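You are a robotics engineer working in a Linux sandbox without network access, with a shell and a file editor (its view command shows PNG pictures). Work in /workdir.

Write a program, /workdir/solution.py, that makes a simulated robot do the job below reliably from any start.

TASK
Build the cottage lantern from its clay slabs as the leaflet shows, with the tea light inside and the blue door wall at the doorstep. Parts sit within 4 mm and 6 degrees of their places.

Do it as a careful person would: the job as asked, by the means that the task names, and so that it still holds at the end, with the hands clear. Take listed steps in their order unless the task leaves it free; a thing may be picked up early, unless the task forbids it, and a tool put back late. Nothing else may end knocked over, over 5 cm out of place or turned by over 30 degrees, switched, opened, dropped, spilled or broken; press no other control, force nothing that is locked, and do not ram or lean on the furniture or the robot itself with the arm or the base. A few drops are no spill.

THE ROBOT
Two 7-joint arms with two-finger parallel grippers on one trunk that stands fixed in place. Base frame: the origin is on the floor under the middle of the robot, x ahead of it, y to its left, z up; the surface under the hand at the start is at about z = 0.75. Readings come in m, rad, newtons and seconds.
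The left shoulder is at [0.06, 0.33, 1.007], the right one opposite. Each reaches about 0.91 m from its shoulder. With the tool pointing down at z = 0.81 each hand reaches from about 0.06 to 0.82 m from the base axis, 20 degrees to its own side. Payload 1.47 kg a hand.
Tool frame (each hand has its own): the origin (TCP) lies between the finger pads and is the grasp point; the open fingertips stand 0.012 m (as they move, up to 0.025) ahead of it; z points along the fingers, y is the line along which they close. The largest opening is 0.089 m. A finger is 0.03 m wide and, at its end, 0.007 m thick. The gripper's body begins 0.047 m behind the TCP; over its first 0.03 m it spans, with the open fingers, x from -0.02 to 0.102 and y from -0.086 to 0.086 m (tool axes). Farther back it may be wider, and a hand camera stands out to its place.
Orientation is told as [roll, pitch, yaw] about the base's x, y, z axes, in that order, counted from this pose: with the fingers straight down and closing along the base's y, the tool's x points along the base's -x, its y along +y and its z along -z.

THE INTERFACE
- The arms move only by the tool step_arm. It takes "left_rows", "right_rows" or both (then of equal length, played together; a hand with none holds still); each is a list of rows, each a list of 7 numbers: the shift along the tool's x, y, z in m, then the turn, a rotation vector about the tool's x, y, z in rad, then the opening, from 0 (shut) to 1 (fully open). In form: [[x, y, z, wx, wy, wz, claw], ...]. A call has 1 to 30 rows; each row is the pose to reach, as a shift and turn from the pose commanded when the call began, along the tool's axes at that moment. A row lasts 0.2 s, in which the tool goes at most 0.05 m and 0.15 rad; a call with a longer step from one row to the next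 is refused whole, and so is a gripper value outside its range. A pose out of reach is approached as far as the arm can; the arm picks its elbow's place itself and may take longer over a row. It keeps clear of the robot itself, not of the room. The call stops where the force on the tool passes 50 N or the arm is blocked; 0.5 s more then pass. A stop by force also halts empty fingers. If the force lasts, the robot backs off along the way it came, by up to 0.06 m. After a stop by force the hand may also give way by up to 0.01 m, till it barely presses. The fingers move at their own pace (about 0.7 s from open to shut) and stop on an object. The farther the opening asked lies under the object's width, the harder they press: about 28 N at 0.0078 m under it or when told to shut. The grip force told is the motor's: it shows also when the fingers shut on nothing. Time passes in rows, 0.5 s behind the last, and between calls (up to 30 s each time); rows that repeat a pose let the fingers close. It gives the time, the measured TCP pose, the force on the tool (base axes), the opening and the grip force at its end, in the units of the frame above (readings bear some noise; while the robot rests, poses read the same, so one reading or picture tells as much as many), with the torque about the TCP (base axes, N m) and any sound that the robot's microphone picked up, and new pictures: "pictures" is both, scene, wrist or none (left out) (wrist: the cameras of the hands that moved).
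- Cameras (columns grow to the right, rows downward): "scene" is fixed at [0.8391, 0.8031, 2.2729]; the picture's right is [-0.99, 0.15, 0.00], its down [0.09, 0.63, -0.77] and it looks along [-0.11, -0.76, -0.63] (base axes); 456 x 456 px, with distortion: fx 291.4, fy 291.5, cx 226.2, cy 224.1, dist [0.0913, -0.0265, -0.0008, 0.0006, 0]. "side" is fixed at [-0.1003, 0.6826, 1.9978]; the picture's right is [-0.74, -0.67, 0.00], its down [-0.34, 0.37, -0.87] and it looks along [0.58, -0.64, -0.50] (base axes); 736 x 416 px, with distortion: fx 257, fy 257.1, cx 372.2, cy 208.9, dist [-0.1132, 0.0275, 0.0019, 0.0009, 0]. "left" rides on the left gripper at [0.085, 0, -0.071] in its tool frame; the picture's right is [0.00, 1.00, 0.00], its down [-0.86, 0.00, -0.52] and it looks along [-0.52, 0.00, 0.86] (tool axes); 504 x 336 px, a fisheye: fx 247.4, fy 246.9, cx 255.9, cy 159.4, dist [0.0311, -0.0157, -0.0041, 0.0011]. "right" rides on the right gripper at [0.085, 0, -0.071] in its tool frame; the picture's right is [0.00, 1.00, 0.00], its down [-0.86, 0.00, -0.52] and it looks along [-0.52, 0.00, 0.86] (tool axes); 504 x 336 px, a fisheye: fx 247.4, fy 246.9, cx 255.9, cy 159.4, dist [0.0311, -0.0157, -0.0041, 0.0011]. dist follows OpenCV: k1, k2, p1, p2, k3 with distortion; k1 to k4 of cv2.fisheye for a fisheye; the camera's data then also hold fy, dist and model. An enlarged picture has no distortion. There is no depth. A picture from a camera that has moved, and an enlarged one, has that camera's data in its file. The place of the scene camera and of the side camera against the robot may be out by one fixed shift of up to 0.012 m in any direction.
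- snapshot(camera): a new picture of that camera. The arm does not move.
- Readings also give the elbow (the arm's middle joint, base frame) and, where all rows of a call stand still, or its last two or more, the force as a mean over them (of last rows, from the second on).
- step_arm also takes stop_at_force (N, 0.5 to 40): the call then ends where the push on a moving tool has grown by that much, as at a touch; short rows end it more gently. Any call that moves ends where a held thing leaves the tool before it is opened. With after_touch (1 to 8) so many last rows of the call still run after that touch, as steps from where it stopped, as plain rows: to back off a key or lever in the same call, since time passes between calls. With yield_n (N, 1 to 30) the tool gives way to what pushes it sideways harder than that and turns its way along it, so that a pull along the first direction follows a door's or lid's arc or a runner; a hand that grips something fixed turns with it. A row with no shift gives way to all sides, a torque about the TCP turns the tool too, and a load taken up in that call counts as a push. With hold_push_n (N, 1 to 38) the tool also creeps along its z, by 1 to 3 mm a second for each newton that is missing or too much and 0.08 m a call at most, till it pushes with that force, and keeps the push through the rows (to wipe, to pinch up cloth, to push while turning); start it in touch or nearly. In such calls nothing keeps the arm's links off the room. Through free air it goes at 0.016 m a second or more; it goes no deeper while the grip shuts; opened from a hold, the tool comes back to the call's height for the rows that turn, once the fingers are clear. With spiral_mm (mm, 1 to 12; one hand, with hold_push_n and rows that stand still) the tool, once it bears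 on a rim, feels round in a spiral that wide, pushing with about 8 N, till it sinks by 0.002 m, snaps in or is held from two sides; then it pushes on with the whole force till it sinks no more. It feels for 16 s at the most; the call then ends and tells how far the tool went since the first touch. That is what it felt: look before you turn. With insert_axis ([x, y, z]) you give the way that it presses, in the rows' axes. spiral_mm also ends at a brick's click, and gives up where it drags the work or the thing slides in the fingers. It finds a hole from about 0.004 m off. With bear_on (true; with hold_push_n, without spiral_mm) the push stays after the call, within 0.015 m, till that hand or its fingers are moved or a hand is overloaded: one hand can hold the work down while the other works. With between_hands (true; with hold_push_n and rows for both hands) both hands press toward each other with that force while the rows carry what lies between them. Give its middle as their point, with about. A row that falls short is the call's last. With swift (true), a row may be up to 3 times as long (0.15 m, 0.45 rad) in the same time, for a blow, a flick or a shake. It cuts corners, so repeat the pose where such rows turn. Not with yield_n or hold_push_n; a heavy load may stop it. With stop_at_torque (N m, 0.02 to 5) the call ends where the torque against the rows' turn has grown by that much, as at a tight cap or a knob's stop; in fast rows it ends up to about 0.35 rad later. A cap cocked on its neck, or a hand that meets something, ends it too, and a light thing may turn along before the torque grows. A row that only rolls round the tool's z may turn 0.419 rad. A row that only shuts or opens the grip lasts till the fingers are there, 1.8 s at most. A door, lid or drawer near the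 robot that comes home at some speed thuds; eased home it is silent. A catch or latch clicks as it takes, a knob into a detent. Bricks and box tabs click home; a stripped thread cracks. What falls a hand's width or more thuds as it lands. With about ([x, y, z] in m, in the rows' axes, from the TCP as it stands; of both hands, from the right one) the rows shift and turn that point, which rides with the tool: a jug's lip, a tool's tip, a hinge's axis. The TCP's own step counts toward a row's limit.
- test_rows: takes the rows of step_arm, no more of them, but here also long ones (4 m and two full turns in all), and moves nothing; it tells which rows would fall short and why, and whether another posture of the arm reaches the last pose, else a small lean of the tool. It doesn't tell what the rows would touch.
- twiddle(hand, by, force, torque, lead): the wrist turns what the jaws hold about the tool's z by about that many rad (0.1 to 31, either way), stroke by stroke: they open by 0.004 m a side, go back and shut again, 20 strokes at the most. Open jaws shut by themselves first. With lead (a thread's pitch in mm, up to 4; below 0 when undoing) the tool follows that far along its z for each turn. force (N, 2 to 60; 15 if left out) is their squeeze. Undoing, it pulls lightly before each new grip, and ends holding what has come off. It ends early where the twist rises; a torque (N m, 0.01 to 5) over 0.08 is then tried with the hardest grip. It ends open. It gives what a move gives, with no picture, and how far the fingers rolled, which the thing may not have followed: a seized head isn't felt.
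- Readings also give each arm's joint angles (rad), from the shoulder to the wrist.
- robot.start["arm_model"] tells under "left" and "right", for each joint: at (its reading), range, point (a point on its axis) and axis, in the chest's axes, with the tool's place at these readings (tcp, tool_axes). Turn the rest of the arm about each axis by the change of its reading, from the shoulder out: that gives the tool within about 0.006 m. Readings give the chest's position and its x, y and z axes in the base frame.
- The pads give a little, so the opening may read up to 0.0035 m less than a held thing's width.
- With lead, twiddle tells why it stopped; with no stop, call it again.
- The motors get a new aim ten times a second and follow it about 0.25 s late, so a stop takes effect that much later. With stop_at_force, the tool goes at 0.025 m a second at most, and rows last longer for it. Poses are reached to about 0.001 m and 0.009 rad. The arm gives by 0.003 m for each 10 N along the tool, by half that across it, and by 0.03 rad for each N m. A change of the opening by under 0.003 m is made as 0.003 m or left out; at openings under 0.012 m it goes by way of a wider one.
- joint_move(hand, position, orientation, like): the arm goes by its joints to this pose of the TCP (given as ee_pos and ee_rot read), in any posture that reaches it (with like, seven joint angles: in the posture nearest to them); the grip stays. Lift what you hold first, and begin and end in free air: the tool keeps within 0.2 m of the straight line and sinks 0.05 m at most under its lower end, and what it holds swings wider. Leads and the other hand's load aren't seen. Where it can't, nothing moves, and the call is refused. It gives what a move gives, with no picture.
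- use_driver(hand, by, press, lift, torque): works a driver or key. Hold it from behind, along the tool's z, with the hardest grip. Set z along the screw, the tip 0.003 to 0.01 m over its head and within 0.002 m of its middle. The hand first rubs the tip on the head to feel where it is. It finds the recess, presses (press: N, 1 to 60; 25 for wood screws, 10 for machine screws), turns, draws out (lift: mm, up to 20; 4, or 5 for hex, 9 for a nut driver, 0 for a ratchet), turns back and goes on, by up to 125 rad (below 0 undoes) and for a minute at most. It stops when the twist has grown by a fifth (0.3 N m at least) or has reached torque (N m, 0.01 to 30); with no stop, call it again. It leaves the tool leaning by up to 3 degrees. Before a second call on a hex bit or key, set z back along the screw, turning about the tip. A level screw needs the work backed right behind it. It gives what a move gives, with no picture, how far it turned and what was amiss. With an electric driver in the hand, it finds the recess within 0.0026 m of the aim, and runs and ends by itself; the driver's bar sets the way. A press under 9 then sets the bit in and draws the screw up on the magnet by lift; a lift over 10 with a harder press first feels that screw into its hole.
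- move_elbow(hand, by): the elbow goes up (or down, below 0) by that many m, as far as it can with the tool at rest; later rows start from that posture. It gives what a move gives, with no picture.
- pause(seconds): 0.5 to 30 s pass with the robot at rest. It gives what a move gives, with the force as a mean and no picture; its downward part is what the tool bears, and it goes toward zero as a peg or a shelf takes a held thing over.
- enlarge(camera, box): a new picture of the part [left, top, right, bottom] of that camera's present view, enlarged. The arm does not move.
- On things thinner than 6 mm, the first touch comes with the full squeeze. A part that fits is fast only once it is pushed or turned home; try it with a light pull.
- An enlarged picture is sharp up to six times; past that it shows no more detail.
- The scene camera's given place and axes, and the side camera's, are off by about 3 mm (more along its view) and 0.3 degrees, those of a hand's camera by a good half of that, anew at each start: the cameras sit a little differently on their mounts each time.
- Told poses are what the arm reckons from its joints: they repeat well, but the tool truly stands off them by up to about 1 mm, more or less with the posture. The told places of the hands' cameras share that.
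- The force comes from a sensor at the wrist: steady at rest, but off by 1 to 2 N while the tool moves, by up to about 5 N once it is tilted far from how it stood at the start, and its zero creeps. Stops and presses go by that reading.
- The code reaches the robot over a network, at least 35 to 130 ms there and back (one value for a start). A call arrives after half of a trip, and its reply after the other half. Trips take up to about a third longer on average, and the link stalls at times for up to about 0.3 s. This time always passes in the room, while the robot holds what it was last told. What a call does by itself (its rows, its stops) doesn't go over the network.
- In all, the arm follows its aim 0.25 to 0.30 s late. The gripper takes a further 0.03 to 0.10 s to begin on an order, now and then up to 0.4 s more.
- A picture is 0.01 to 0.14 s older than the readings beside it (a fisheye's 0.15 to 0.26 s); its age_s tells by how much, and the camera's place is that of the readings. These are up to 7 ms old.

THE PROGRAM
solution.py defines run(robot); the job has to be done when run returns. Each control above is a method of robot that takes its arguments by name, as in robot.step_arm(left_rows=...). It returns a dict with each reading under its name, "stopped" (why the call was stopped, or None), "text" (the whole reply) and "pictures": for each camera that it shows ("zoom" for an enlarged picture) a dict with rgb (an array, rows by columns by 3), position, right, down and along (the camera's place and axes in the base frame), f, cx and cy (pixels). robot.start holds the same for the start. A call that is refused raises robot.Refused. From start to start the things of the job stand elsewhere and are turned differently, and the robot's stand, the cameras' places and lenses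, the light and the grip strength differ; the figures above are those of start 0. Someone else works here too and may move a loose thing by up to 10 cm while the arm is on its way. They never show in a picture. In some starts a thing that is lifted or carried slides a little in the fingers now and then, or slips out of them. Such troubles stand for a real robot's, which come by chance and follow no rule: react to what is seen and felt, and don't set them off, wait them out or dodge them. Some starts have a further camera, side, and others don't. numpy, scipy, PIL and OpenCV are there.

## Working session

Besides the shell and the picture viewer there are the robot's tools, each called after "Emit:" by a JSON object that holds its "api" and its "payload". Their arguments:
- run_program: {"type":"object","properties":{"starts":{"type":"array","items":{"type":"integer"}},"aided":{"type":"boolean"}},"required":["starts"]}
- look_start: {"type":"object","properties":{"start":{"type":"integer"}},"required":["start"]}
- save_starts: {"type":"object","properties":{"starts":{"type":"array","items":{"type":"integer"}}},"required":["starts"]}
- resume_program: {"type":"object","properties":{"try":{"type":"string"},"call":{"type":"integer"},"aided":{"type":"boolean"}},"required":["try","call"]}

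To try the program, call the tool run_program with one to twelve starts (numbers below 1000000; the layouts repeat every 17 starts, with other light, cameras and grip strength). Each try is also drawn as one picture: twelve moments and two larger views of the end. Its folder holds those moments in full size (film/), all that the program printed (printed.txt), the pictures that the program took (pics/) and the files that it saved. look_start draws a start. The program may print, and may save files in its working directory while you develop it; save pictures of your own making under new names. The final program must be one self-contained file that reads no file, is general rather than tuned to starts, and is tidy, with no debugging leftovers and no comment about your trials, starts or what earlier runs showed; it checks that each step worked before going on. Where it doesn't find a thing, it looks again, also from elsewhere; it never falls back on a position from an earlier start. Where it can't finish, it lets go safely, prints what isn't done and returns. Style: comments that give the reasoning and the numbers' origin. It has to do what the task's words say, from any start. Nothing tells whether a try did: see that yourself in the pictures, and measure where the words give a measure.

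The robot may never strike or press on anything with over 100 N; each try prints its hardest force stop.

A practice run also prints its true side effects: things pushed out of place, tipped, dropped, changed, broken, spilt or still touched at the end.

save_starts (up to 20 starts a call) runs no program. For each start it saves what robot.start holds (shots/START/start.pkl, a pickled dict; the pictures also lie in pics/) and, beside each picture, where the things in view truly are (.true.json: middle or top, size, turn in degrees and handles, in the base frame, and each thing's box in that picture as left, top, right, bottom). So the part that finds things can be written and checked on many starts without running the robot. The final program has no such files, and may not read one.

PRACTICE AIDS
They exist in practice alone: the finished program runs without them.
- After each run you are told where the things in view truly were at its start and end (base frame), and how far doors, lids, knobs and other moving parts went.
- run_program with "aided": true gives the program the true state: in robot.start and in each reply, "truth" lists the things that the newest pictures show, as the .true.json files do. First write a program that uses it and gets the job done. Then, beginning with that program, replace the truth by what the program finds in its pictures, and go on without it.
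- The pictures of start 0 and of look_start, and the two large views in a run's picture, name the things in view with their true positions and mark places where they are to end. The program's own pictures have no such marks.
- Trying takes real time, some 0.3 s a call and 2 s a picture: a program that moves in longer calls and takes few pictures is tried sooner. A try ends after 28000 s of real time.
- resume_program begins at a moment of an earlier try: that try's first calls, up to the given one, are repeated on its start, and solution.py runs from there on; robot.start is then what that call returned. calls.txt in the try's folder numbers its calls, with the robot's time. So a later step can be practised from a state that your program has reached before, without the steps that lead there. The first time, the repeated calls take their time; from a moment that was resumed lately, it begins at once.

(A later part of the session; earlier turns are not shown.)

View /workdir/v/m0.png

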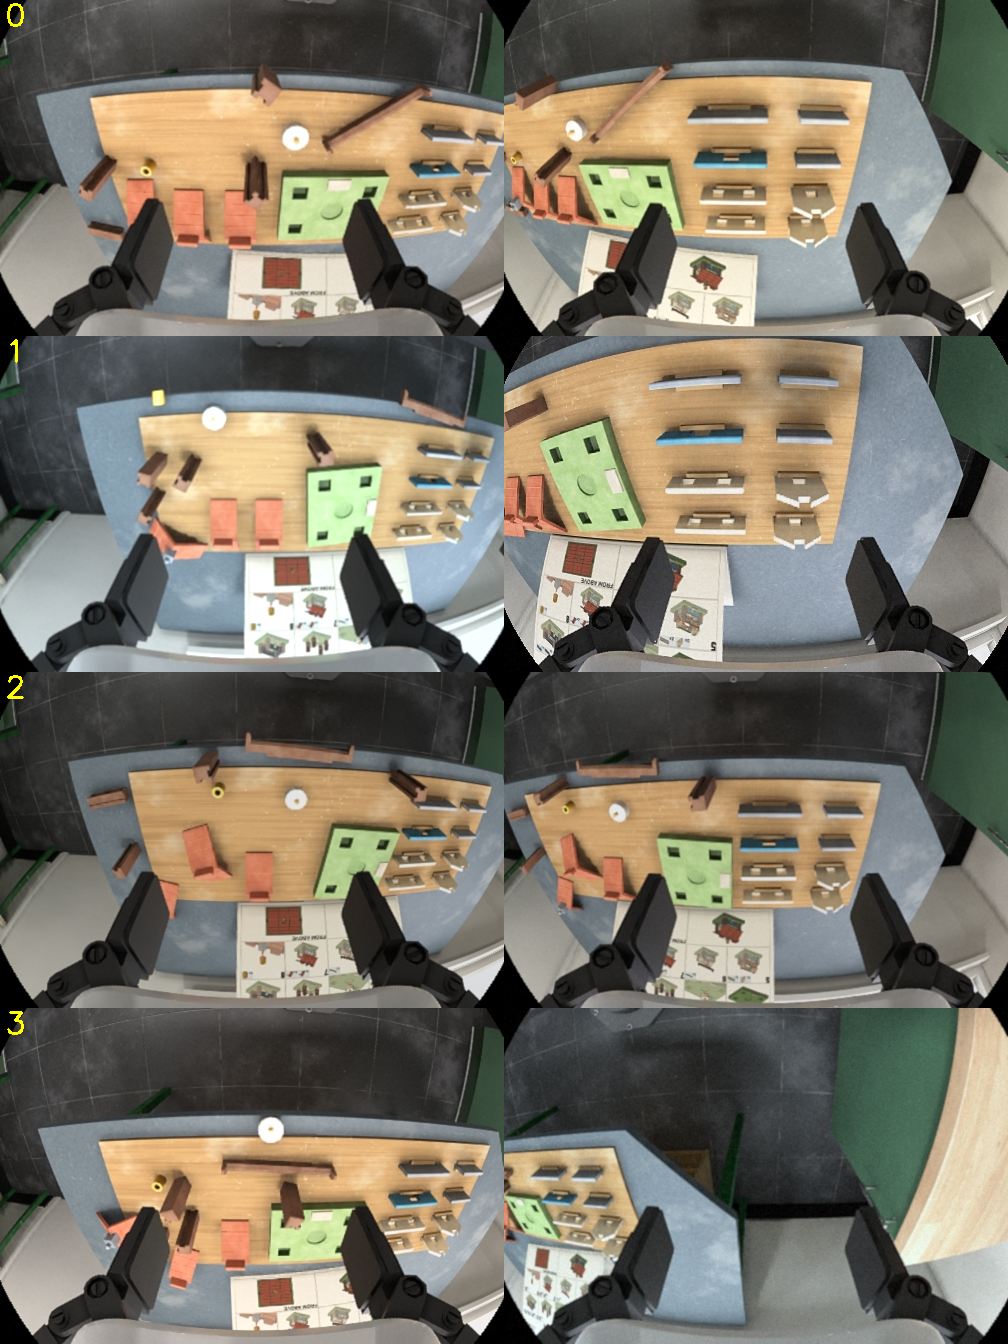

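View /workdir/v/m1.png

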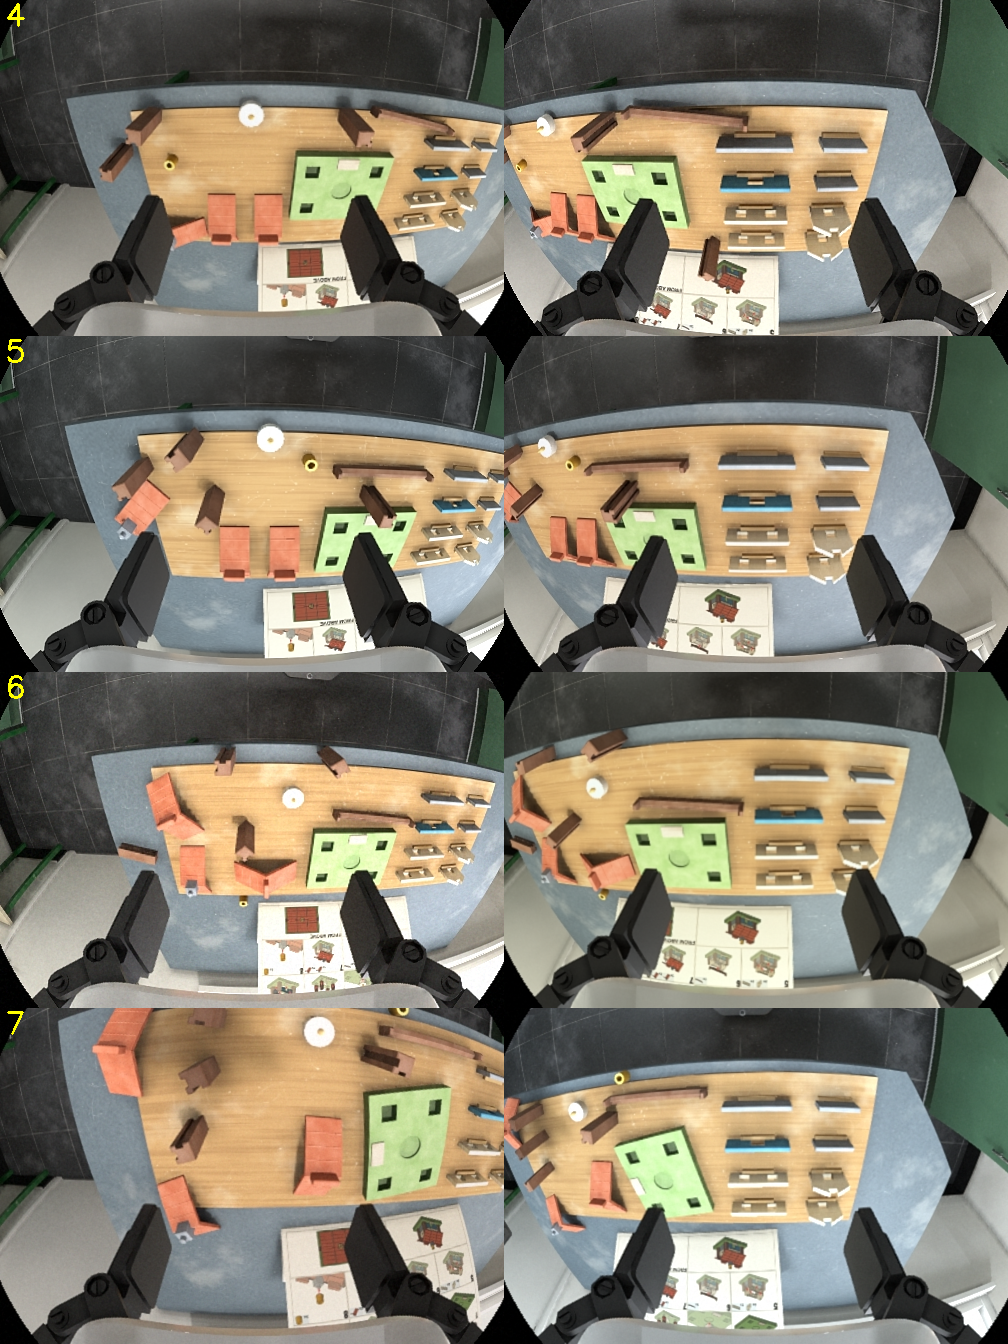

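View /workdir/v/m2.png

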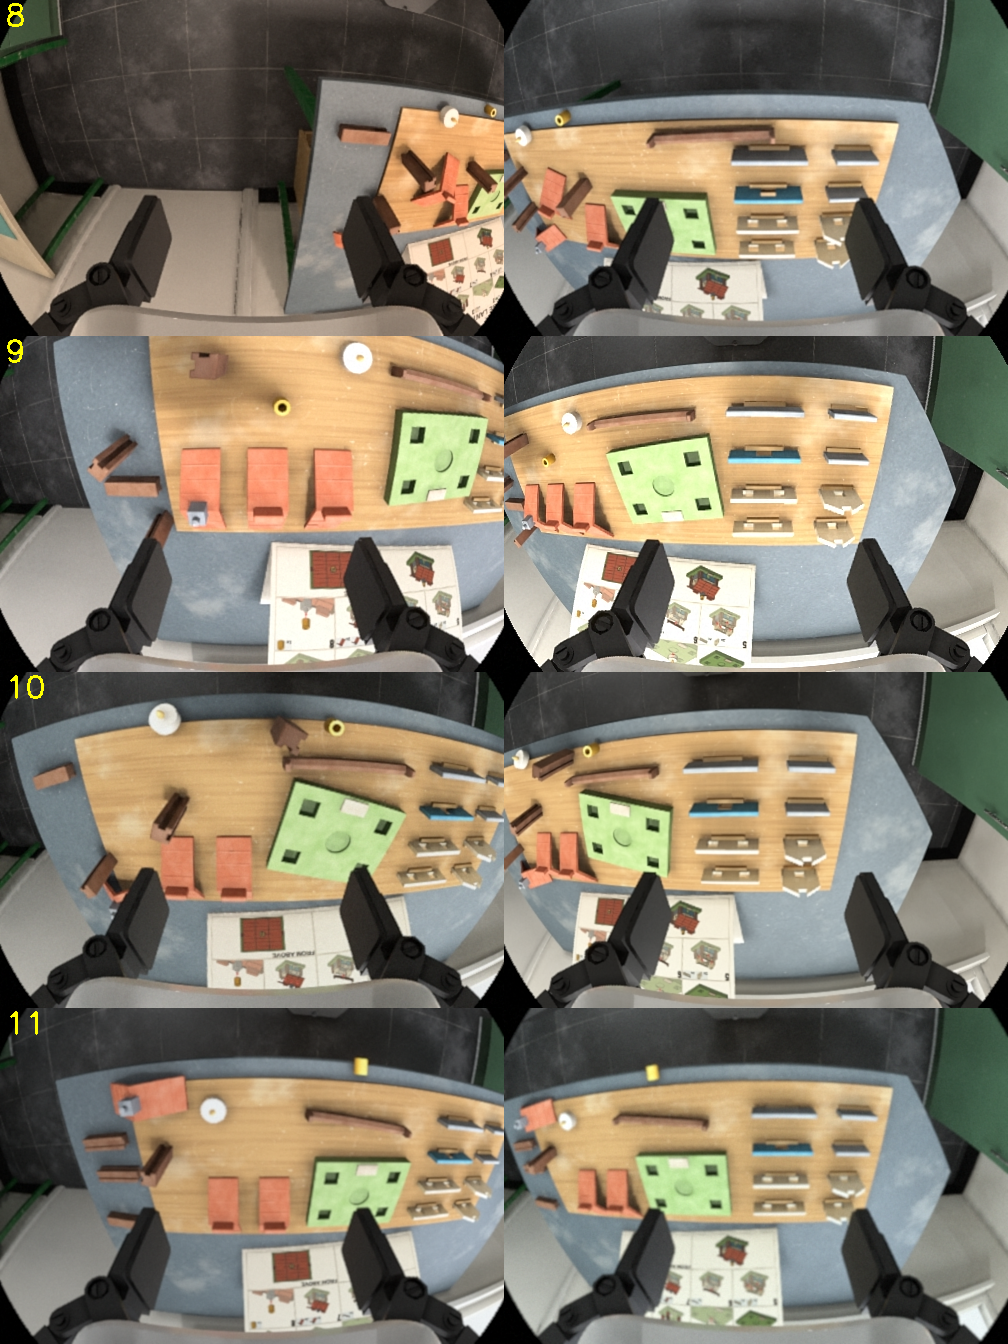

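View /workdir/v/m3.png

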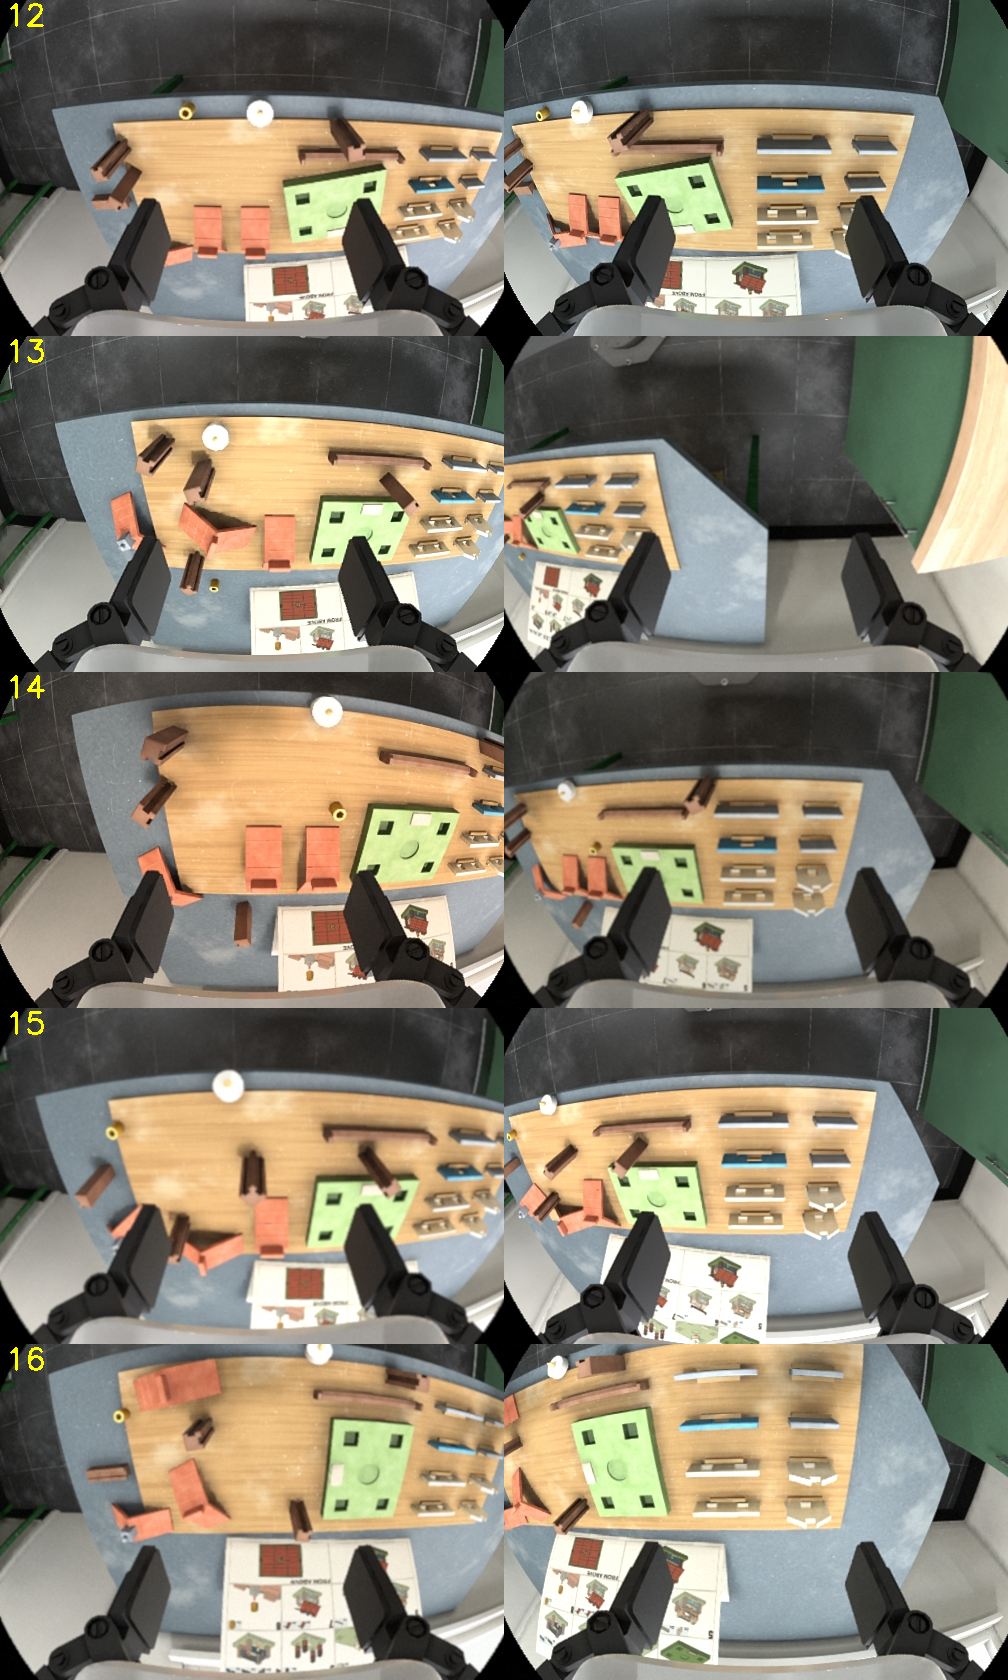

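```bash
cd /workdir; python3 -c "
import json,glob,pickle
for s in range(17):
    th={}
    for f in glob.glob(f'shots/{s}/pics/*.true.json'):
        for t in json.load(open(f))['things']:
            th[(t['name'],tuple(t['centre']))]=t
    st=pickle.load(open(f'shots/{s}/start.pkl','rb'))
    print('start',s,len(th),st['left_ee_pos'],st['left_ee_rot'],st['right_ee_pos'],st['right_ee_rot'],st['chest position'],list(st['pictures']), st['pictures']['left']['f'])
    for k in sorted(th):
        t=th[k]
        if s>=10 and ('wall' not in t['name'] or 'door' in t['name']): print('  ',t['name'],t['centre'],t['yaw'],t['tilt'],t['foot_top_z'][0])
"
```

```text
start 0 16 [0.4333, 0.1632, 1.0236] [0.0, 0.0, 0.0] [0.4136, -0.2083, 1.0197] [0.002, 0.0, 0.003] [0.0, 0.0001, 1.007] ['scene', 'right', 'left', 'side'] 247.4
start 1 16 [0.4932, 0.3513, 1.0066] [0.0, -0.002, 0.004] [0.3764, -0.1078, 1.1085] [0.0, -0.002, 0.0] [-0.0001, 0.0, 1.0072] ['scene', 'right', 'left', 'side'] 247.4
start 2 16 [0.3758, 0.1101, 1.0922] [0.0, 0.0, 0.0] [0.3971, -0.238, 1.092] [-0.002, 0.0, 0.0] [-0.0001, 0.0001, 1.0069] ['scene', 'right', 'left', 'side'] 247.4
start 3 16 [0.3739, 0.5784, 1.0702] [0.0, 0.0, 0.0] [0.4059, -0.2221, 1.0398] [0.0, 0.0, 0.0] [-0.0, 0.0, 1.007] ['scene', 'right', 'left', 'side'] 247.4
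start 4 16 [0.4472, 0.2317, 1.0265] [0.0, 0.0, 0.0] [0.4366, -0.1532, 1.0566] [0.0, -0.002, 0.0] [0.0, 0.0002, 1.007] ['scene', 'right', 'left', 'side'] 247.4
start 5 16 [0.4223, 0.1895, 1.0335] [0.0, 0.0, 0.002] [0.406, -0.2228, 1.0411] [-0.002, 0.0, 0.0] [-0.0, -0.0002, 1.0069] ['scene', 'right', 'left', 'side'] 247.4
start 6 16 [0.448, 0.1161, 1.0574] [0.0, 0.0, 0.001] [0.3966, -0.2378, 1.1104] [0.003, 0.0, 0.0] [0.0, 0.0001, 1.0071] ['scene', 'right', 'left', 'side'] 247.4
start 7 16 [0.3853, 0.0677, 1.0838] [0.0, 0.0, -0.002] [0.4927, -0.3587, 1.0176] [0.002, -0.002, 0.0] [-0.0, 0.0001, 1.0072] ['scene', 'right', 'left', 'side'] 247.4
start 8 16 [0.4336, 0.1612, 1.0151] [0.0, 0.0, 0.002] [0.4482, -0.6699, 1.0518] [0.0, 0.0, 0.0] [-0.0001, -0.0001, 1.007] ['scene', 'right', 'left', 'side'] 247.4
start 9 16 [0.3809, 0.0907, 1.0628] [0.0, 0.0, 0.002] [0.4575, -0.3622, 1.0054] [0.0, -0.002, 0.002] [0.0, -0.0001, 1.007] ['scene', 'right', 'left', 'side'] 247.4
start 10 16 [0.411, 0.2139, 1.0582] [0.002, 0.002, 0.001] [0.4333, -0.1638, 1.0088] [0.0, 0.0, 0.0] [-0.0001, -0.0002, 1.007] ['scene', 'right', 'left', 'side'] 247.4
   battery tea light [0.367, -0.279, 0.774] -90.0 29 0.749
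   brown corner post [0.388, -0.129, 0.806] 154.0 0 0.76
   brown corner post [0.433, -0.503, 0.762] -119.0 90 0.75
   brown corner post [0.491, -0.272, 0.806] -113.0 0 0.76
   brown corner post [0.6, -0.43, 0.806] 25.0 0 0.76
   crested roof piece [0.618, -0.196, 0.795] -90.0 0 0.76
   door wall [0.496, 0.158, 0.779] -90.0 0 0.76
   green floor slab [0.549, -0.04, 0.773] -104.0 0 0.76
   ridge beam [0.432, -0.037, 0.778] -90.0 0 0.76
start 11 16 [0.3785, 0.1004, 1.1044] [-0.002, -0.003, 0.0] [0.3922, -0.2457, 1.055] [0.0, -0.001, 0.0] [-0.0, -0.0, 1.0072] ['scene', 'right', 'left', 'side'] 247.4
   battery tea light [0.42, -0.309, 0.778] -162.0 0 0.76
   brown corner post [0.472, -0.52, 0.762] -178.0 90 0.75
   brown corner post [0.493, -0.399, 0.806] -12.0 0 0.76
   brown corner post [0.541, -0.51, 0.762] -180.0 90 0.75
   brown corner post [0.665, -0.533, 0.762] -176.0 90 0.75
   crested roof piece [0.614, -0.213, 0.795] -90.0 0 0.76
   door wall [0.492, 0.142, 0.779] -90.0 0 0.76
   green floor slab [0.578, -0.053, 0.773] -90.0 0 0.76
   ridge beam [0.436, -0.08, 0.778] -96.0 0 0.76
start 12 16 [0.4449, 0.1261, 1.0258] [0.0, 0.0, 0.0] [0.4273, -0.1783, 1.0374] [0.002, -0.002, 0.0] [0.0001, 0.0001, 1.0069] ['scene', 'right', 'left', 'side'] 247.4
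   battery tea light [0.466, -0.173, 0.774] -39.0 23 0.747
   brown corner post [0.487, -0.052, 0.806] -76.0 0 0.76
   brown corner post [0.522, -0.407, 0.806] -80.0 0 0.76
   brown corner post [0.578, -0.4, 0.806] 142.0 0 0.76
   brown corner post [0.652, -0.481, 0.762] 165.0 90 0.75
   crested roof piece [0.72, -0.18, 0.795] -90.0 0 0.76
   door wall [0.6, 0.175, 0.779] -90.0 0 0.76
   green floor slab [0.648, -0.029, 0.773] 101.0 0 0.76
   ridge beam [0.535, -0.02, 0.778] -90.0 0 0.76
start 13 16 [0.3464, 0.61, 1.1038] [0.0, 0.0, 0.002] [0.4198, -0.1947, 1.0433] [0.0, -0.002, 0.0] [0.0001, -0.0, 1.0071] ['scene', 'right', 'left', 'side'] 247.4
   battery tea light [0.44, -0.252, 0.778] -174.0 0 0.76
   brown corner post [0.45, -0.333, 0.806] -115.0 0 0.76
   brown corner post [0.493, -0.273, 0.806] -166.0 0 0.76
   brown corner post [0.514, 0.036, 0.806] -131.0 0 0.76
   brown corner post [0.69, -0.315, 0.806] -61.0 0 0.76
   crested roof piece [0.654, -0.154, 0.795] -91.0 0 0.76
   door wall [0.539, 0.203, 0.779] -91.0 0 0.76
   green floor slab [0.621, 0.007, 0.773] -91.0 0 0.76
   ridge beam [0.471, 0.009, 0.778] -91.0 0 0.76
start 14 16 [0.3646, 0.1429, 1.0832] [0.0, 0.0, 0.002] [0.49, -0.3345, 1.012] [0.0, -0.002, 0.0] [-0.0001, 0.0001, 1.0071] ['scene', 'right', 'left', 'side'] 247.4
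   battery tea light [0.419, -0.249, 0.778] -105.0 0 0.76
   brown corner post [0.423, 0.054, 0.806] -64.0 0 0.76
   brown corner post [0.452, -0.438, 0.806] 156.0 0 0.76
   brown corner post [0.524, -0.463, 0.806] -131.0 0 0.76
   brown corner post [0.775, -0.359, 0.796] 108.0 0 0.75
   crested roof piece [0.656, -0.234, 0.795] -90.0 0 0.76
   door wall [0.538, 0.122, 0.779] -90.0 0 0.76
   green floor slab [0.622, -0.074, 0.773] -90.0 0 0.76
   ridge beam [0.472, -0.073, 0.778] -90.0 0 0.76
start 15 16 [0.4138, 0.2083, 1.0774] [0.0, 0.0, 0.002] [0.4265, -0.1802, 1.0068] [0.0, 0.0, 0.002] [0.0, 0.0001, 1.0072] ['scene', 'right', 'left', 'side'] 247.4
   battery tea light [0.408, -0.215, 0.774] -178.0 26 0.749
   brown corner post [0.512, -0.01, 0.806] 45.0 0 0.76
   brown corner post [0.52, -0.184, 0.806] -44.0 0 0.76
   brown corner post [0.546, -0.438, 0.796] 91.0 0 0.75
   brown corner post [0.645, -0.31, 0.806] -95.0 0 0.76
   crested roof piece [0.659, -0.154, 0.795] -89.0 0 0.76
   door wall [0.535, 0.199, 0.779] -89.0 0 0.76
   green floor slab [0.622, 0.005, 0.773] -89.0 0 0.76
   ridge beam [0.472, 0.004, 0.778] -89.0 0 0.76
start 16 16 [0.4494, 0.2538, 1.0492] [0.0, -0.002, -0.002] [0.4285, -0.1744, 1.077] [0.0, -0.002, 0.0] [0.0, -0.0, 1.0069] ['scene', 'right', 'left', 'side'] 247.4
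   battery tea light [0.31, -0.083, 0.773] -161.0 22 0.748
   brown corner post [0.338, 0.043, 0.806] 2.0 0 0.76
   brown corner post [0.431, -0.253, 0.806] -83.0 0 0.76
   brown corner post [0.507, -0.455, 0.762] -178.0 90 0.75
   brown corner post [0.581, -0.1, 0.806] -96.0 0 0.76
   crested roof piece [0.364, -0.297, 0.795] 9.0 0 0.76
   door wall [0.441, 0.199, 0.779] -89.0 0 0.76
   green floor slab [0.505, 0.02, 0.773] 2.0 0 0.76
   ridge beam [0.378, 0.003, 0.778] -89.0 0 0.76
```

```bash
cd /workdir; cat > solution.py <<'EOF'
import numpy as np, os, sys, time
from scipy.spatial.transform import Rotation as Rot
R0=np.diag([-1.,1,-1])
def rot(rpy): return Rot.from_euler('xyz',rpy).as_matrix()@R0
class H:
    def __init__(s,robot,side):
        s.r=robot;s.side=side
        s.p=np.array(robot.start[side+'_ee_pos']);s.R=rot(robot.start[side+'_ee_rot']);s.g=1.
    def go(s,p,R=None,g=None,**kw):
        p=np.array(p,float);R=s.R if R is None else R; g=s.g if g is None else g
        d=s.R.T@(p-s.p);w=Rot.from_matrix(s.R.T@R).as_rotvec()
        n=max(1,int(np.ceil(max(np.linalg.norm(d)/.04,np.linalg.norm(w)/.13))))
        rows=[[*(d*k/n),*(w*k/n),g] for k in range(1,n+1)]
        rows+=[rows[-1]]
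        o=s.r.step_arm(**{s.side+'_rows':[[float(x) for x in r] for r in rows]},**kw)
        s.p,s.R,s.g=p,R,g
        print(o['time'],o['stopped'],o[s.side+'_ee_pos'],p)
        return o
def run(robot):
    print(os.getcwd(),os.listdir('.'),os.path.exists('/workdir/shots'),os.cpu_count())
    print([m for m in dir(robot) if not m.startswith('_')])
    r=H(robot,'right');l=H(robot,'left')
    l.go([.35,.45,1.05])
    o=r.go([.62,-.08,1.08],rot([0,-.6,0]),pictures='wrist')
    print(o['text'])
    for box in ([126,40,378,290],[150,60,260,170],[250,60,360,170],[150,150,260,260],[250,150,360,260]):
        o=robot.enlarge(camera='right',box=box)
        z=o['pictures']['zoom'];print({a:(b if a!='rgb' else b.shape) for a,b in z.items()},o['text'])
    o=robot.enlarge(camera='scene',box=[170,250,310,410])
    o=robot.enlarge(camera='side',box=[280,210,440,370])
EOF
```

```text
(no output)
```

Emit:
{"api": "run_program", "payload": {"starts": [0], "aided": true}}

```text
start 0: the program ran to its end; ended at 6 s after 9 calls; force stops 0; side effects: none; picture: runs/002_start0/film.png
truly, at the start (base frame, m): green floor slab middle [0.62, -0.076, 0.773], turned -90.0 degrees; battery tea light middle [0.481, -0.153, 0.778], turned 165.0 degrees; brown corner post middle [0.532, -0.466, 0.806], turned -31.0 degrees; brown corner post middle [0.397, -0.199, 0.796], turned 54.0 degrees; brown corner post middle [0.535, -0.21, 0.806], turned -40.0 degrees; brown corner post middle [0.718, -0.551, 0.762], turned -7.0 degrees; door wall middle [0.537, 0.119, 0.779], turned -90.0 degrees; long grey wall middle [0.467, 0.12, 0.779], turned -90.0 degrees; short grey wall middle [0.467, 0.25, 0.779], turned -90.0 degrees; short grey wall middle [0.537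, 0.249, 0.779], turned -90.0 degrees; window wall middle [0.607, 0.119, 0.779], turned -90.0 degrees; window wall middle [0.677, 0.118, 0.779], turned -90.0 degrees; gable wall middle [0.607, 0.249, 0.795], turned -90.0 degrees; gable wall middle [0.677, 0.248, 0.795], turned -90.0 degrees; ridge beam middle [0.445, -0.033, 0.778], turned -56.0 degrees; crested roof piece middle [0.655, -0.236, 0.795], turned -90.0 degrees
truly, at the end (base frame, m): green floor slab middle [0.62, -0.076, 0.773], turned -90.0 degrees; battery tea light middle [0.481, -0.153, 0.778], turned 165.0 degrees; brown corner post middle [0.532, -0.466, 0.806], turned -31.0 degrees; brown corner post middle [0.397, -0.199, 0.796], turned 54.0 degrees; brown corner post middle [0.535, -0.21, 0.806], turned -40.0 degrees; brown corner post middle [0.718, -0.551, 0.762], turned -7.0 degrees; door wall middle [0.537, 0.119, 0.779], turned -90.0 degrees; long grey wall middle [0.467, 0.12, 0.779], turned -90.0 degrees; short grey wall middle [0.467, 0.25, 0.779], turned -90.0 degrees; short grey wall middle [0.537, 0.249, 0.779], turned -90.0 degrees; window wall middle [0.607, 0.119, 0.779], turned -90.0 degrees; window wall middle [0.677, 0.118, 0.779], turned -90.0 degrees; gable wall middle [0.607, 0.249, 0.795], turned -90.0 degrees; gable wall middle [0.677, 0.248, 0.795], turned -90.0 degrees; ridge beam middle [0.445, -0.033, 0.778], turned -56.0 degrees; crested roof piece middle [0.655, -0.236, 0.795], turned -90.0 degrees
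rinted.txt', 'pics'] True 2
['Refused', 'start']
2.5 None [0.3498, 0.4501, 1.0504] [0.35 0.45 1.05]
4.7 None [0.62, -0.0804, 1.0799] [ 0.62 -0.08  1.08]
time: 4.7
left_ee_pos: [0.35, 0.4498, 1.0505]
left_ee_rot: [0.0, 0.0, 0.0]
left_force: [-0.2, -0.1, 0.0]
left_ft_torque: [0.01, -0.04, -0.01]
left_width: 0.0888
left_finger_force: 0.0
left_joint angles: [0.7, -0.864, -0.724, 2.281, -0.527, 1.58, -2.967]
left_elbow: [-0.068, 0.484, 1.227]
right_ee_pos: [0.62, -0.0804, 1.0799]
right_ee_rot: [-0.002, -0.599, 0.002]
right_force: [-0.1, 0.0, 0.2]
right_ft_torque: [0.0, -0.02, 0.01]
right_width: 0.0888
right_finger_force: 0.0
right_joint angles: [1.464, 0.143, -1.028, 1.847, -0.216, 0.693, -2.538]
right_elbow: [0.112, -0.2661, 1.293]
right joints allow a turn about the tool's z of: [6.283, -0.524]
chest position: [0.0, 0.0001, 1.007]
chest axes: [[1.0, 0.0001, 0.0001], [-0.0001, 1.0, 0.0], [-0.0001, 0.0, 1.0]]
{'position': array([ 0.511 , -0.0806,  1.0906]), 'right': array([ 0.0012,  1.    , -0.001 ]), 'down': array([4.180e-01, 4.000e-04, 9.085e-01]), 'along': array([ 0.9085, -0.0015, -0.418 ]), 'f': 409.1, 'cx': 261.3, 'cy': 238.2, 'age_s': 0.221, 'rgb': (504, 504, 3)} 1.65 times; it has an f, cx and cy of its own
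{'position': array([ 0.5109, -0.0806,  1.0905]), 'right': array([ 8.e-04,  1.e+00, -8.e-04]), 'down': array([4.180e-01, 4.000e-04, 9.085e-01]), 'along': array([ 0.9085, -0.0011, -0.418 ]), 'f': 1012.8, 'cx': 485.9, 'cy': 457.4, 'age_s': 0.221, 'rgb': (504, 504, 3)} 4.09 times; it has an f, cx and cy of its own
{'position': array([ 0.5108, -0.0805,  1.0905]), 'right': array([ 7.e-04,  1.e+00, -6.e-04]), 'down': array([4.179e-01, 2.000e-04, 9.085e-01]), 'along': array([ 9.085e-01, -9.000e-04, -4.179e-01]), 'f': 1017.1, 'cx': 25.2, 'cy': 457.7, 'age_s': 0.198, 'rgb': (504, 504, 3)} 4.11 times; it has an f, cx and cy of its own
{'position': array([ 0.5108, -0.0805,  1.0905]), 'right': array([ 7.e-04,  1.e+00, -5.e-04]), 'down': array([4.179e-01, 2.000e-04, 9.085e-01]), 'along': array([ 9.085e-01, -8.000e-04, -4.179e-01]), 'f': 1011.8, 'cx': 485.9, 'cy': 40.9, 'age_s': 0.208, 'rgb': (504, 504, 3)} 4.09 times; it has an f, cx and cy of its own
{'position': array([ 0.5108, -0.0805,  1.0905]), 'right': array([ 7.e-04,  1.e+00, -4.e-04]), 'down': array([4.180e-01, 1.000e-04, 9.085e-01]), 'along': array([ 9.085e-01, -8.000e-04, -4.180e-01]), 'f': 1015.0, 'cx': 25.2, 'cy': 40.5, 'age_s': 0.208, 'rgb': (504, 504, 3)} 4.10 times; it has an f, cx and cy of its own
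```

```bash
cd /workdir; ls -R runs; cat runs/002_start0/calls.txt | cut -c1-300; head -3 runs/002_start0/printed.txt; python3 -c "
import cv2,numpy as np,glob
fs=sorted(glob.glob('runs/002_start0/pics/*zoom*.png'));print(fs)
ims=[cv2.imread(f) for f in fs]
print([i.shape for i in ims])
cv2.imwrite('v/a.png',cv2.rotate(np.vstack([np.hstack(ims[1:3]),np.hstack(ims[3:5])]),cv2.ROTATE_180))
"
```

```text
runs:
002_start0

runs/002_start0:
calls.txt
film
film.png
pics
printed.txt
solution.py

runs/002_start0/film:
00_0s.png
01_0s.png
02_0s.png
03_5s.png
04_5s.png
05_5s.png
06_5s.png
07_5s.png
08_5s.png
09_6s.png
10_6s.png
11_6s.png

runs/002_start0/pics:
000_left.json
000_left.png
000_right.json
000_right.png
000_scene.json
000_scene.png
000_side.json
000_side.png
002_right.json
002_right.png
003_zoom.json
003_zoom.png
004_zoom.json
004_zoom.png
005_zoom.json
005_zoom.png
007_zoom.json
007_zoom.png
008_zoom.json
008_zoom.png
009_zoom.json
009_zoom.png
010_zoom.json
010_zoom.png
1 2.5 s step_arm
2 4.7 s step_arm
3 4.8 s enlarge
4 4.9 s enlarge
5 5.0 s enlarge
6 5.1 s enlarge
7 5.2 s enlarge
8 5.4 s enlarge
9 5.5 s enlarge
/workdir/runs/002_start0 ['.link', 'solution.py', 'printed.txt', 'pics'] True 2
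['Refused', 'start']
2.5 None [0.3498, 0.4501, 1.0504] [0.35 0.45 1.05]
['runs/002_start0/pics/003_zoom.png', 'runs/002_start0/pics/004_zoom.png', 'runs/002_start0/pics/005_zoom.png', 'runs/002_start0/pics/007_zoom.png', 'runs/002_start0/pics/008_zoom.png', 'runs/002_start0/pics/009_zoom.png', 'runs/002_start0/pics/010_zoom.png']
[(504, 504, 3), (504, 504, 3), (504, 504, 3), (504, 504, 3), (504, 504, 3), (456, 456, 3), (416, 736, 3)]
```

View /workdir/v/a.png

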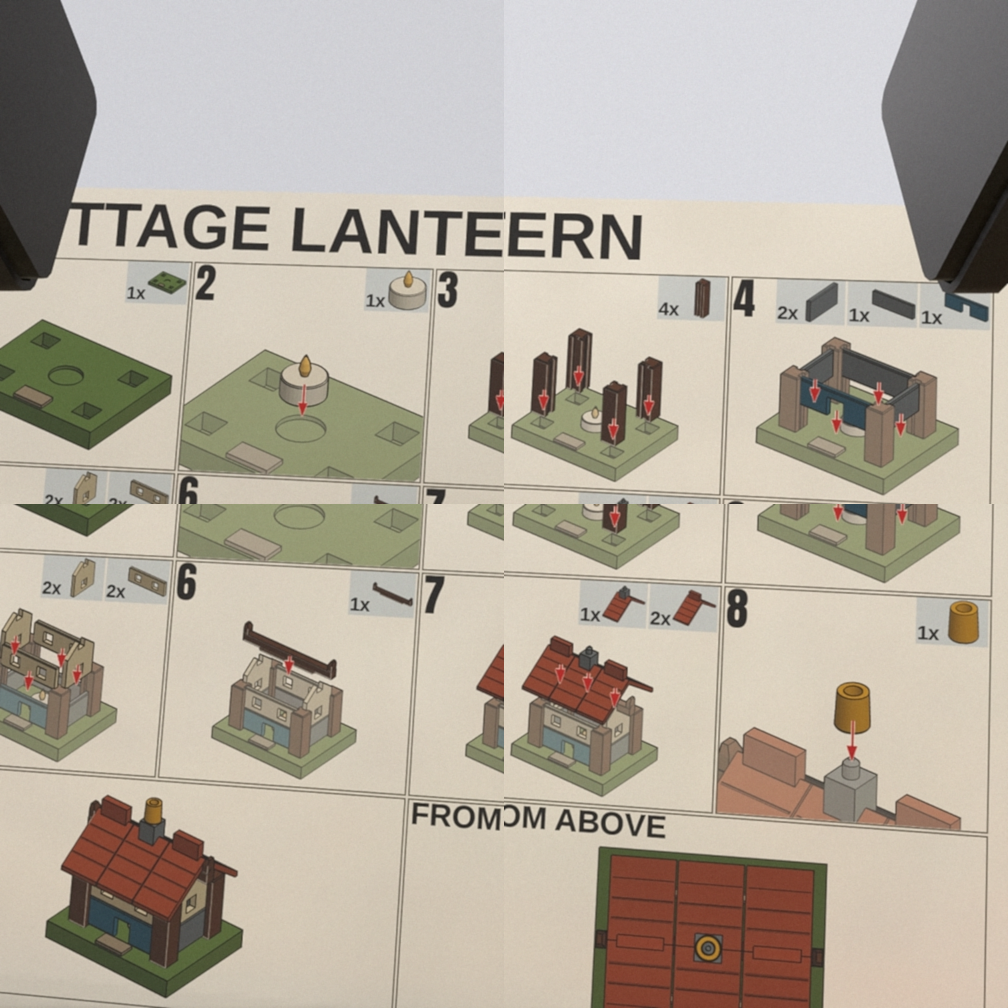

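```bash
cd /workdir; cat > lib.py <<'EOF'
import numpy as np, os, sys, time, json, cv2
from scipy.spatial.transform import Rotation as Rot
R0=np.diag([-1.,1,-1])
def rot(rpy): return Rot.from_euler('xyz',rpy).as_matrix()@R0
CAMP=np.array([.085,0,-.071]); CA=np.array([[0,1,0],[-.8567,0,-.5158],[-.5158,0,.8567]])
def fish(c,P):
    v=np.array([c['right'],c['down'],c['along']])@(np.array(P)-c['position'])
    r=np.hypot(v[0],v[1]);t=np.arctan2(r,v[2]);k=c['dist']
    td=t*(1+k[0]*t**2+k[1]*t**4+k[2]*t**6+k[3]*t**8)
    return np.array([c['cx']+c['f']*td*v[0]/r,c['cy']+c['fy']*td*v[1]/r]),np.linalg.norm(v)
class H:
    def __init__(s,robot,side):
        s.r=robot;s.side=side
        s.p=np.array(robot.start[side+'_ee_pos']);s.R=rot(robot.start[side+'_ee_rot']);s.g=1.
        s.c=dict(robot.start['pictures'][side]) if side in robot.start['pictures'] else dict(f=247.4,fy=246.9,cx=255.9,cy=159.4,dist=[0.0311,-0.0157,-0.0041,0.0011])
    def go(s,p,R=None,g=None,v=.04,**kw):
        p=np.array(p,float);R=s.R if R is None else R; g=s.g if g is None else g
        d=s.R.T@(p-s.p);w=Rot.from_matrix(s.R.T@R).as_rotvec()
        n=max(1,int(np.ceil(max(np.linalg.norm(d)/v,np.linalg.norm(w)/.13))))
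        n=min(n,29)
        rows=[[*(d*k/n),*(w*k/n),g] for k in range(1,n+1)]
        rows+=[rows[-1]]
        o=s.r.step_arm(**{s.side+'_rows':[[float(x) for x in r] for r in rows]},**kw)
        s.p,s.R,s.g=p,R,g
        err=np.array(o[s.side+'_ee_pos'])-p
        print(o['time'],o['stopped'],o[s.side+'_ee_pos'],np.round(err*1000,1),o[s.side+'_force'],o[s.side+'_width'])
        if o['stopped'] or np.linalg.norm(err)>.003:
            s.p=np.array(o[s.side+'_ee_pos']);s.R=rot(o[s.side+'_ee_rot'])
        s.o=o
        return o
    def cam(s):
        c=dict(s.c);c['position']=s.p+s.R@CAMP
        c['right'],c['down'],c['along']=(s.R@CA.T).T
        return c
    def zoom(s,P,size,name=None):
        u,d=fish(s.cam(),P);h=max(42,size/2/d*247)
        box=[int(max(0,u[0]-h)),int(max(0,u[1]-h)),int(min(504,u[0]+h)),int(min(336,u[1]+h))]
        o=s.r.enlarge(camera=s.side,box=box)
        if name: save(o['pictures']['zoom'],name,o.get('truth'))
        return o
    def aim(s,P,dist,yaw,pitch,off=0.25):
        R=rot([0,pitch,yaw]);A=(R@CA.T).T
        look=np.cos(off)*A[2]-np.sin(off)*A[1]
        return s.go(np.array(P)-look*dist-R@CAMP,R)
def save(z,name,truth=None):
    cv2.imwrite(name+'.png',z['rgb'][...,::-1])
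    d={a:(np.array(b).tolist()) for a,b in z.items() if a!='rgb'}
    if truth is not None: d['truth']=truth
    json.dump(d,open(name+'.json','w'))
EOF
cat > solution.py <<'EOF'
import sys; sys.path.insert(0,'/workdir')
from lib import *
def run(robot):
    r=H(robot,'right');l=H(robot,'left')
    l.go([.35,.45,1.05])
    o=r.go([.66,-.08,1.06],rot([0,-.6,0]),pictures='wrist')
    k=0
    for y in (30,90,150):
        for x in (130,190,250,310):
            o=robot.enlarge(camera='right',box=[x,y,x+84,y+84]); save(o['pictures']['zoom'],f'leaf{k:02d}');k+=1
    T=dict(slab=([.62,-.076,.78],.24),tea=([.481,-.153,.778],.07),post=([.535,-.21,.806],.12),beam=([.445,-.033,.778],.2),roof=([.655,-.236,.795],.16),
      chim=([.655,-.396,.81],.16),pot=([.53,-.385,.77],.07),lying=([.718,-.551,.762],.12))
    for j,(yaw,pitch) in enumerate([(0,0),(0,-.6),(1.4,-.5),(-1.2,-.5)]):
        for n,(P,sz) in T.items():
            r.go([r.p[0],r.p[1],max(r.p[2],.98)])
            r.aim(P,.27 if pitch==0 else .38,yaw,pitch)
            r.zoom(P,sz,f'{n}{j}')
    r.go([r.p[0],r.p[1],1.05]);r.go([.35,-.45,1.05],rot([0,0,0]))
    T=dict(door=([.537,.119,.779],.13),long=([.467,.12,.779],.13),short=([.467,.25,.779],.1),win=([.607,.119,.779],.13),gable=([.607,.249,.795],.1))
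    for j,(yaw,pitch) in enumerate([(0,0),(0,-.6),(-1.4,-.5)]):
        for n,(P,sz) in T.items():
            l.aim(P,.27 if pitch==0 else .38,yaw,pitch)
            l.zoom(P,sz,f'{n}{j}')
EOF
```

```text
(no output)
```

Emit:
{"api": "run_program", "payload": {"starts": [0], "aided": true}}

```text
start 0: the program ran to its end; ended at 135 s after 142 calls; force stops 0; side effects: none; picture: runs/003_start0/film.png
truly, at the start (base frame, m): green floor slab middle [0.62, -0.076, 0.773], turned -90.0 degrees; battery tea light middle [0.481, -0.153, 0.778], turned 165.0 degrees; brown corner post middle [0.532, -0.466, 0.806], turned -31.0 degrees; brown corner post middle [0.397, -0.199, 0.796], turned 54.0 degrees; brown corner post middle [0.535, -0.21, 0.806], turned -40.0 degrees; brown corner post middle [0.718, -0.551, 0.762], turned -7.0 degrees; door wall middle [0.537, 0.119, 0.779], turned -90.0 degrees; long grey wall middle [0.467, 0.12, 0.779], turned -90.0 degrees; short grey wall middle [0.467, 0.25, 0.779], turned -90.0 degrees; short grey wall middle [0.537, 0.249, 0.779], turned -90.0 degrees; window wall middle [0.607, 0.119, 0.779], turned -90.0 degrees; window wall middle [0.677, 0.118, 0.779], turned -90.0 degrees; gable wall middle [0.607, 0.249, 0.795], turned -90.0 degrees; gable wall middle [0.677, 0.248, 0.795], turned -90.0 degrees; ridge beam middle [0.445, -0.033, 0.778], turned -56.0 degrees; crested roof piece middle [0.655, -0.236, 0.795], turned -90.0 degrees
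truly, at the end (base frame, m): green floor slab middle [0.62, -0.076, 0.773], turned -90.0 degrees; battery tea light middle [0.481, -0.153, 0.778], turned 165.0 degrees; brown corner post middle [0.532, -0.466, 0.806], turned -31.0 degrees; brown corner post middle [0.397, -0.199, 0.796], turned 54.0 degrees; brown corner post middle [0.535, -0.21, 0.806], turned -40.0 degrees; brown corner post middle [0.718, -0.551, 0.762], turned -7.0 degrees; door wall middle [0.537, 0.119, 0.779], turned -90.0 degrees; long grey wall middle [0.467, 0.12, 0.779], turned -90.0 degrees; short grey wall middle [0.467, 0.25, 0.779], turned -90.0 degrees; short grey wall middle [0.537, 0.249, 0.779], turned -90.0 degrees; window wall middle [0.607, 0.119, 0.779], turned -90.0 degrees; window wall middle [0.677, 0.118, 0.779], turned -90.0 degrees; gable wall middle [0.607, 0.249, 0.795], turned -90.0 degrees; gable wall middle [0.677, 0.248, 0.795], turned -90.0 degrees; ridge beam middle [0.445, -0.033, 0.778], turned -56.0 degrees; crested roof piece middle [0.655, -0.236, 0.795], turned -90.0 degrees
] [0. 0. 0.] [-0.2, -0.1, 0.3] 0.0888
81.5 None [0.5593, 0.0603, 1.0245] [ -2.1 -14.5  -0.9] [-0.2, 0.6, 0.4] 0.0888
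82.7 None [0.5601, 0.0604, 1.0246] [0.8 0.1 0.1] [0.1, 0.1, 0.5] 0.0888
84.6 None [0.4235, -0.0027, 1.024] [ 1.1 -0.5  0.6] [0.1, 0.1, 0.3] 0.0888
85.8 None [0.4235, -0.0026, 1.0238] [ 1.1 -0.4  0.4] [0.2, 0.2, 0.4] 0.0888
87.2 None [0.477, -0.0595, 1.0509] [ 0.6 -0.3 -0.5] [0.2, 0.0, 0.5] 0.0888
88.4 None [0.4768, -0.0592, 1.0508] [ 0.4 -0.  -0.6] [0.1, 0.1, 0.6] 0.0888
90.5 None [0.3867, 0.1182, 1.0234] [0.3 0.4 0. ] [0.0, -0.1, 0.4] 0.0888
91.7 None [0.3868, 0.118, 1.0234] [0.4 0.2 0. ] [0.1, 0.0, 0.5] 0.0888
94.2 None [0.5971, -0.0857, 1.0409] [ 0.7 -0.5  0.5] [0.0, 0.0, 0.5] 0.0888
95.4 None [0.5969, -0.0854, 1.0409] [ 0.5 -0.2  0.5] [-0.2, 0.0, 0.4] 0.0888
97.3 None [0.5963, -0.2454, 1.0553] [-0.1 -0.2 -0.1] [0.1, 0.2, 0.5] 0.0888
98.5 None [0.5965, -0.2454, 1.0555] [ 0.1 -0.2  0.1] [0.0, 0.2, 0.4] 0.0888
100.1 None [0.4718, -0.2346, 1.0151] [ 0.4 -0.4 -0.3] [0.2, -0.1, 0.3] 0.0888
101.3 None [0.4721, -0.2345, 1.0153] [ 0.7 -0.3 -0.1] [0.0, 0.0, 0.4] 0.0888
103.5 None [0.6595, -0.4006, 1.0078] [ 0.1 -0.4  0.4] [0.1, 0.1, 0.5] 0.0888
104.9 None [0.6598, -0.4001, 1.05] [0.4 0.1 0. ] [0.3, 0.1, 0.4] 0.0888
107.8 None [0.3505, -0.4501, 1.0504] [ 0.5 -0.1  0.4] [-0.1, 0.1, 0.4] 0.0888
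110.6 None [0.5445, 0.1182, 0.9666] [ 0.2 -0.8  0. ] [-0.3, -0.1, 0.0] 0.0888
112.0 None [0.4738, 0.1189, 0.9664] [-0.5 -1.1 -0.2] [-0.3, -0.2, -0.1] 0.0888
113.8 None [0.4743, 0.2496, 0.9667] [ 0.  -0.4  0.1] [-0.4, -0.1, -0.1] 0.0888
116.1 None [0.6143, 0.1178, 0.9665] [ 0.  -1.2 -0.1] [-0.4, 0.1, -0.1] 0.0888
118.2 None [0.6146, 0.2483, 0.9832] [ 0.3 -0.7  0.6] [-0.7, 0.1, -0.1] 0.0888
121.0 None [0.3515, 0.1183, 1.0075] [ 0.  -0.7  0.5] [0.3, -0.1, 0.2] 0.0888
122.3 None [0.2816, 0.1199, 1.0072] [ 0.1 -0.1  0.2] [0.1, -0.2, 0.0] 0.0888
124.1 None [0.2815, 0.249, 1.0071] [ 0.  -1.   0.1] [0.2, -0.1, 0.3] 0.0888
126.1 None [0.421, 0.1182, 1.0069] [-0.5 -0.8 -0.1] [0.3, -0.1, 0.3] 0.0888
127.8 None [0.4208, 0.2486, 1.0228] [-0.7 -0.4 -0.2] [0.1, -0.2, 0.3] 0.0888
130.5 None [0.4813, 0.2673, 1.0241] [-28.2 -11.2  -0.3] [-0.1, -0.1, 0.3] 0.0888
131.5 None [0.48, 0.2682, 1.0254] [ 40.5 -11.3   1. ] [0.0, 0.0, 0.3] 0.0888
132.5 None [0.4791, 0.2682, 1.0254] [  39.6 -141.3    1. ] [-0.2, -0.1, 0.1] 0.0888
133.5 None [0.48, 0.2681, 1.0254] [-99.5 -10.4   1. ] [-0.3, 0.2, 0.3] 0.0888
134.5 None [0.4802, 0.2681, 1.0262] [ -99.3 -140.4  -14.2] [-0.3, 0.0, 0.3] 0.0888
```

```bash
cd /workdir; cat > mont.py <<'EOF'
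import cv2,numpy as np,sys,os
# mont.py out cols size rot180 files...
out,cols,size,r=sys.argv[1],int(sys.argv[2]),int(sys.argv[3]),int(sys.argv[4])
ims=[]
for f in sys.argv[5:]:
    im=cv2.imread(f)
    if im is None: continue
    if r: im=cv2.rotate(im,cv2.ROTATE_180)
    k=size/max(im.shape[:2]); im=cv2.resize(im,None,fx=k,fy=k,interpolation=cv2.INTER_AREA if k<1 else cv2.INTER_CUBIC)
    c=np.zeros((size,size,3),np.uint8); c[:im.shape[0],:im.shape[1]]=im[:size,:size]
    cv2.putText(c,os.path.basename(f)[:-4],(3,14),0,.5,(0,255,255),1); ims.append(c)
while len(ims)%cols: ims.append(np.zeros_like(ims[0]))
cv2.imwrite(out,np.vstack([np.hstack(ims[i:i+cols]) for i in range(0,len(ims),cols)]))
EOF
cd runs/003_start0; python3 ../../mont.py ../../v/a.png 4 380 1 $(ls -r leaf*.png); python3 ../../mont.py ../../v/b.png 4 380 1 slab?.png tea?.png post?.png lying?.png;  python3 ../../mont.py ../../v/c.png 4 380 1 beam?.png roof?.png chim?.png pot?.png; python3 ../../mont.py ../../v/d.png 5 300 1 {door,long,short,win,gable}0.png {door,long,short,win,gable}1.png
```

```text
(no output)
```

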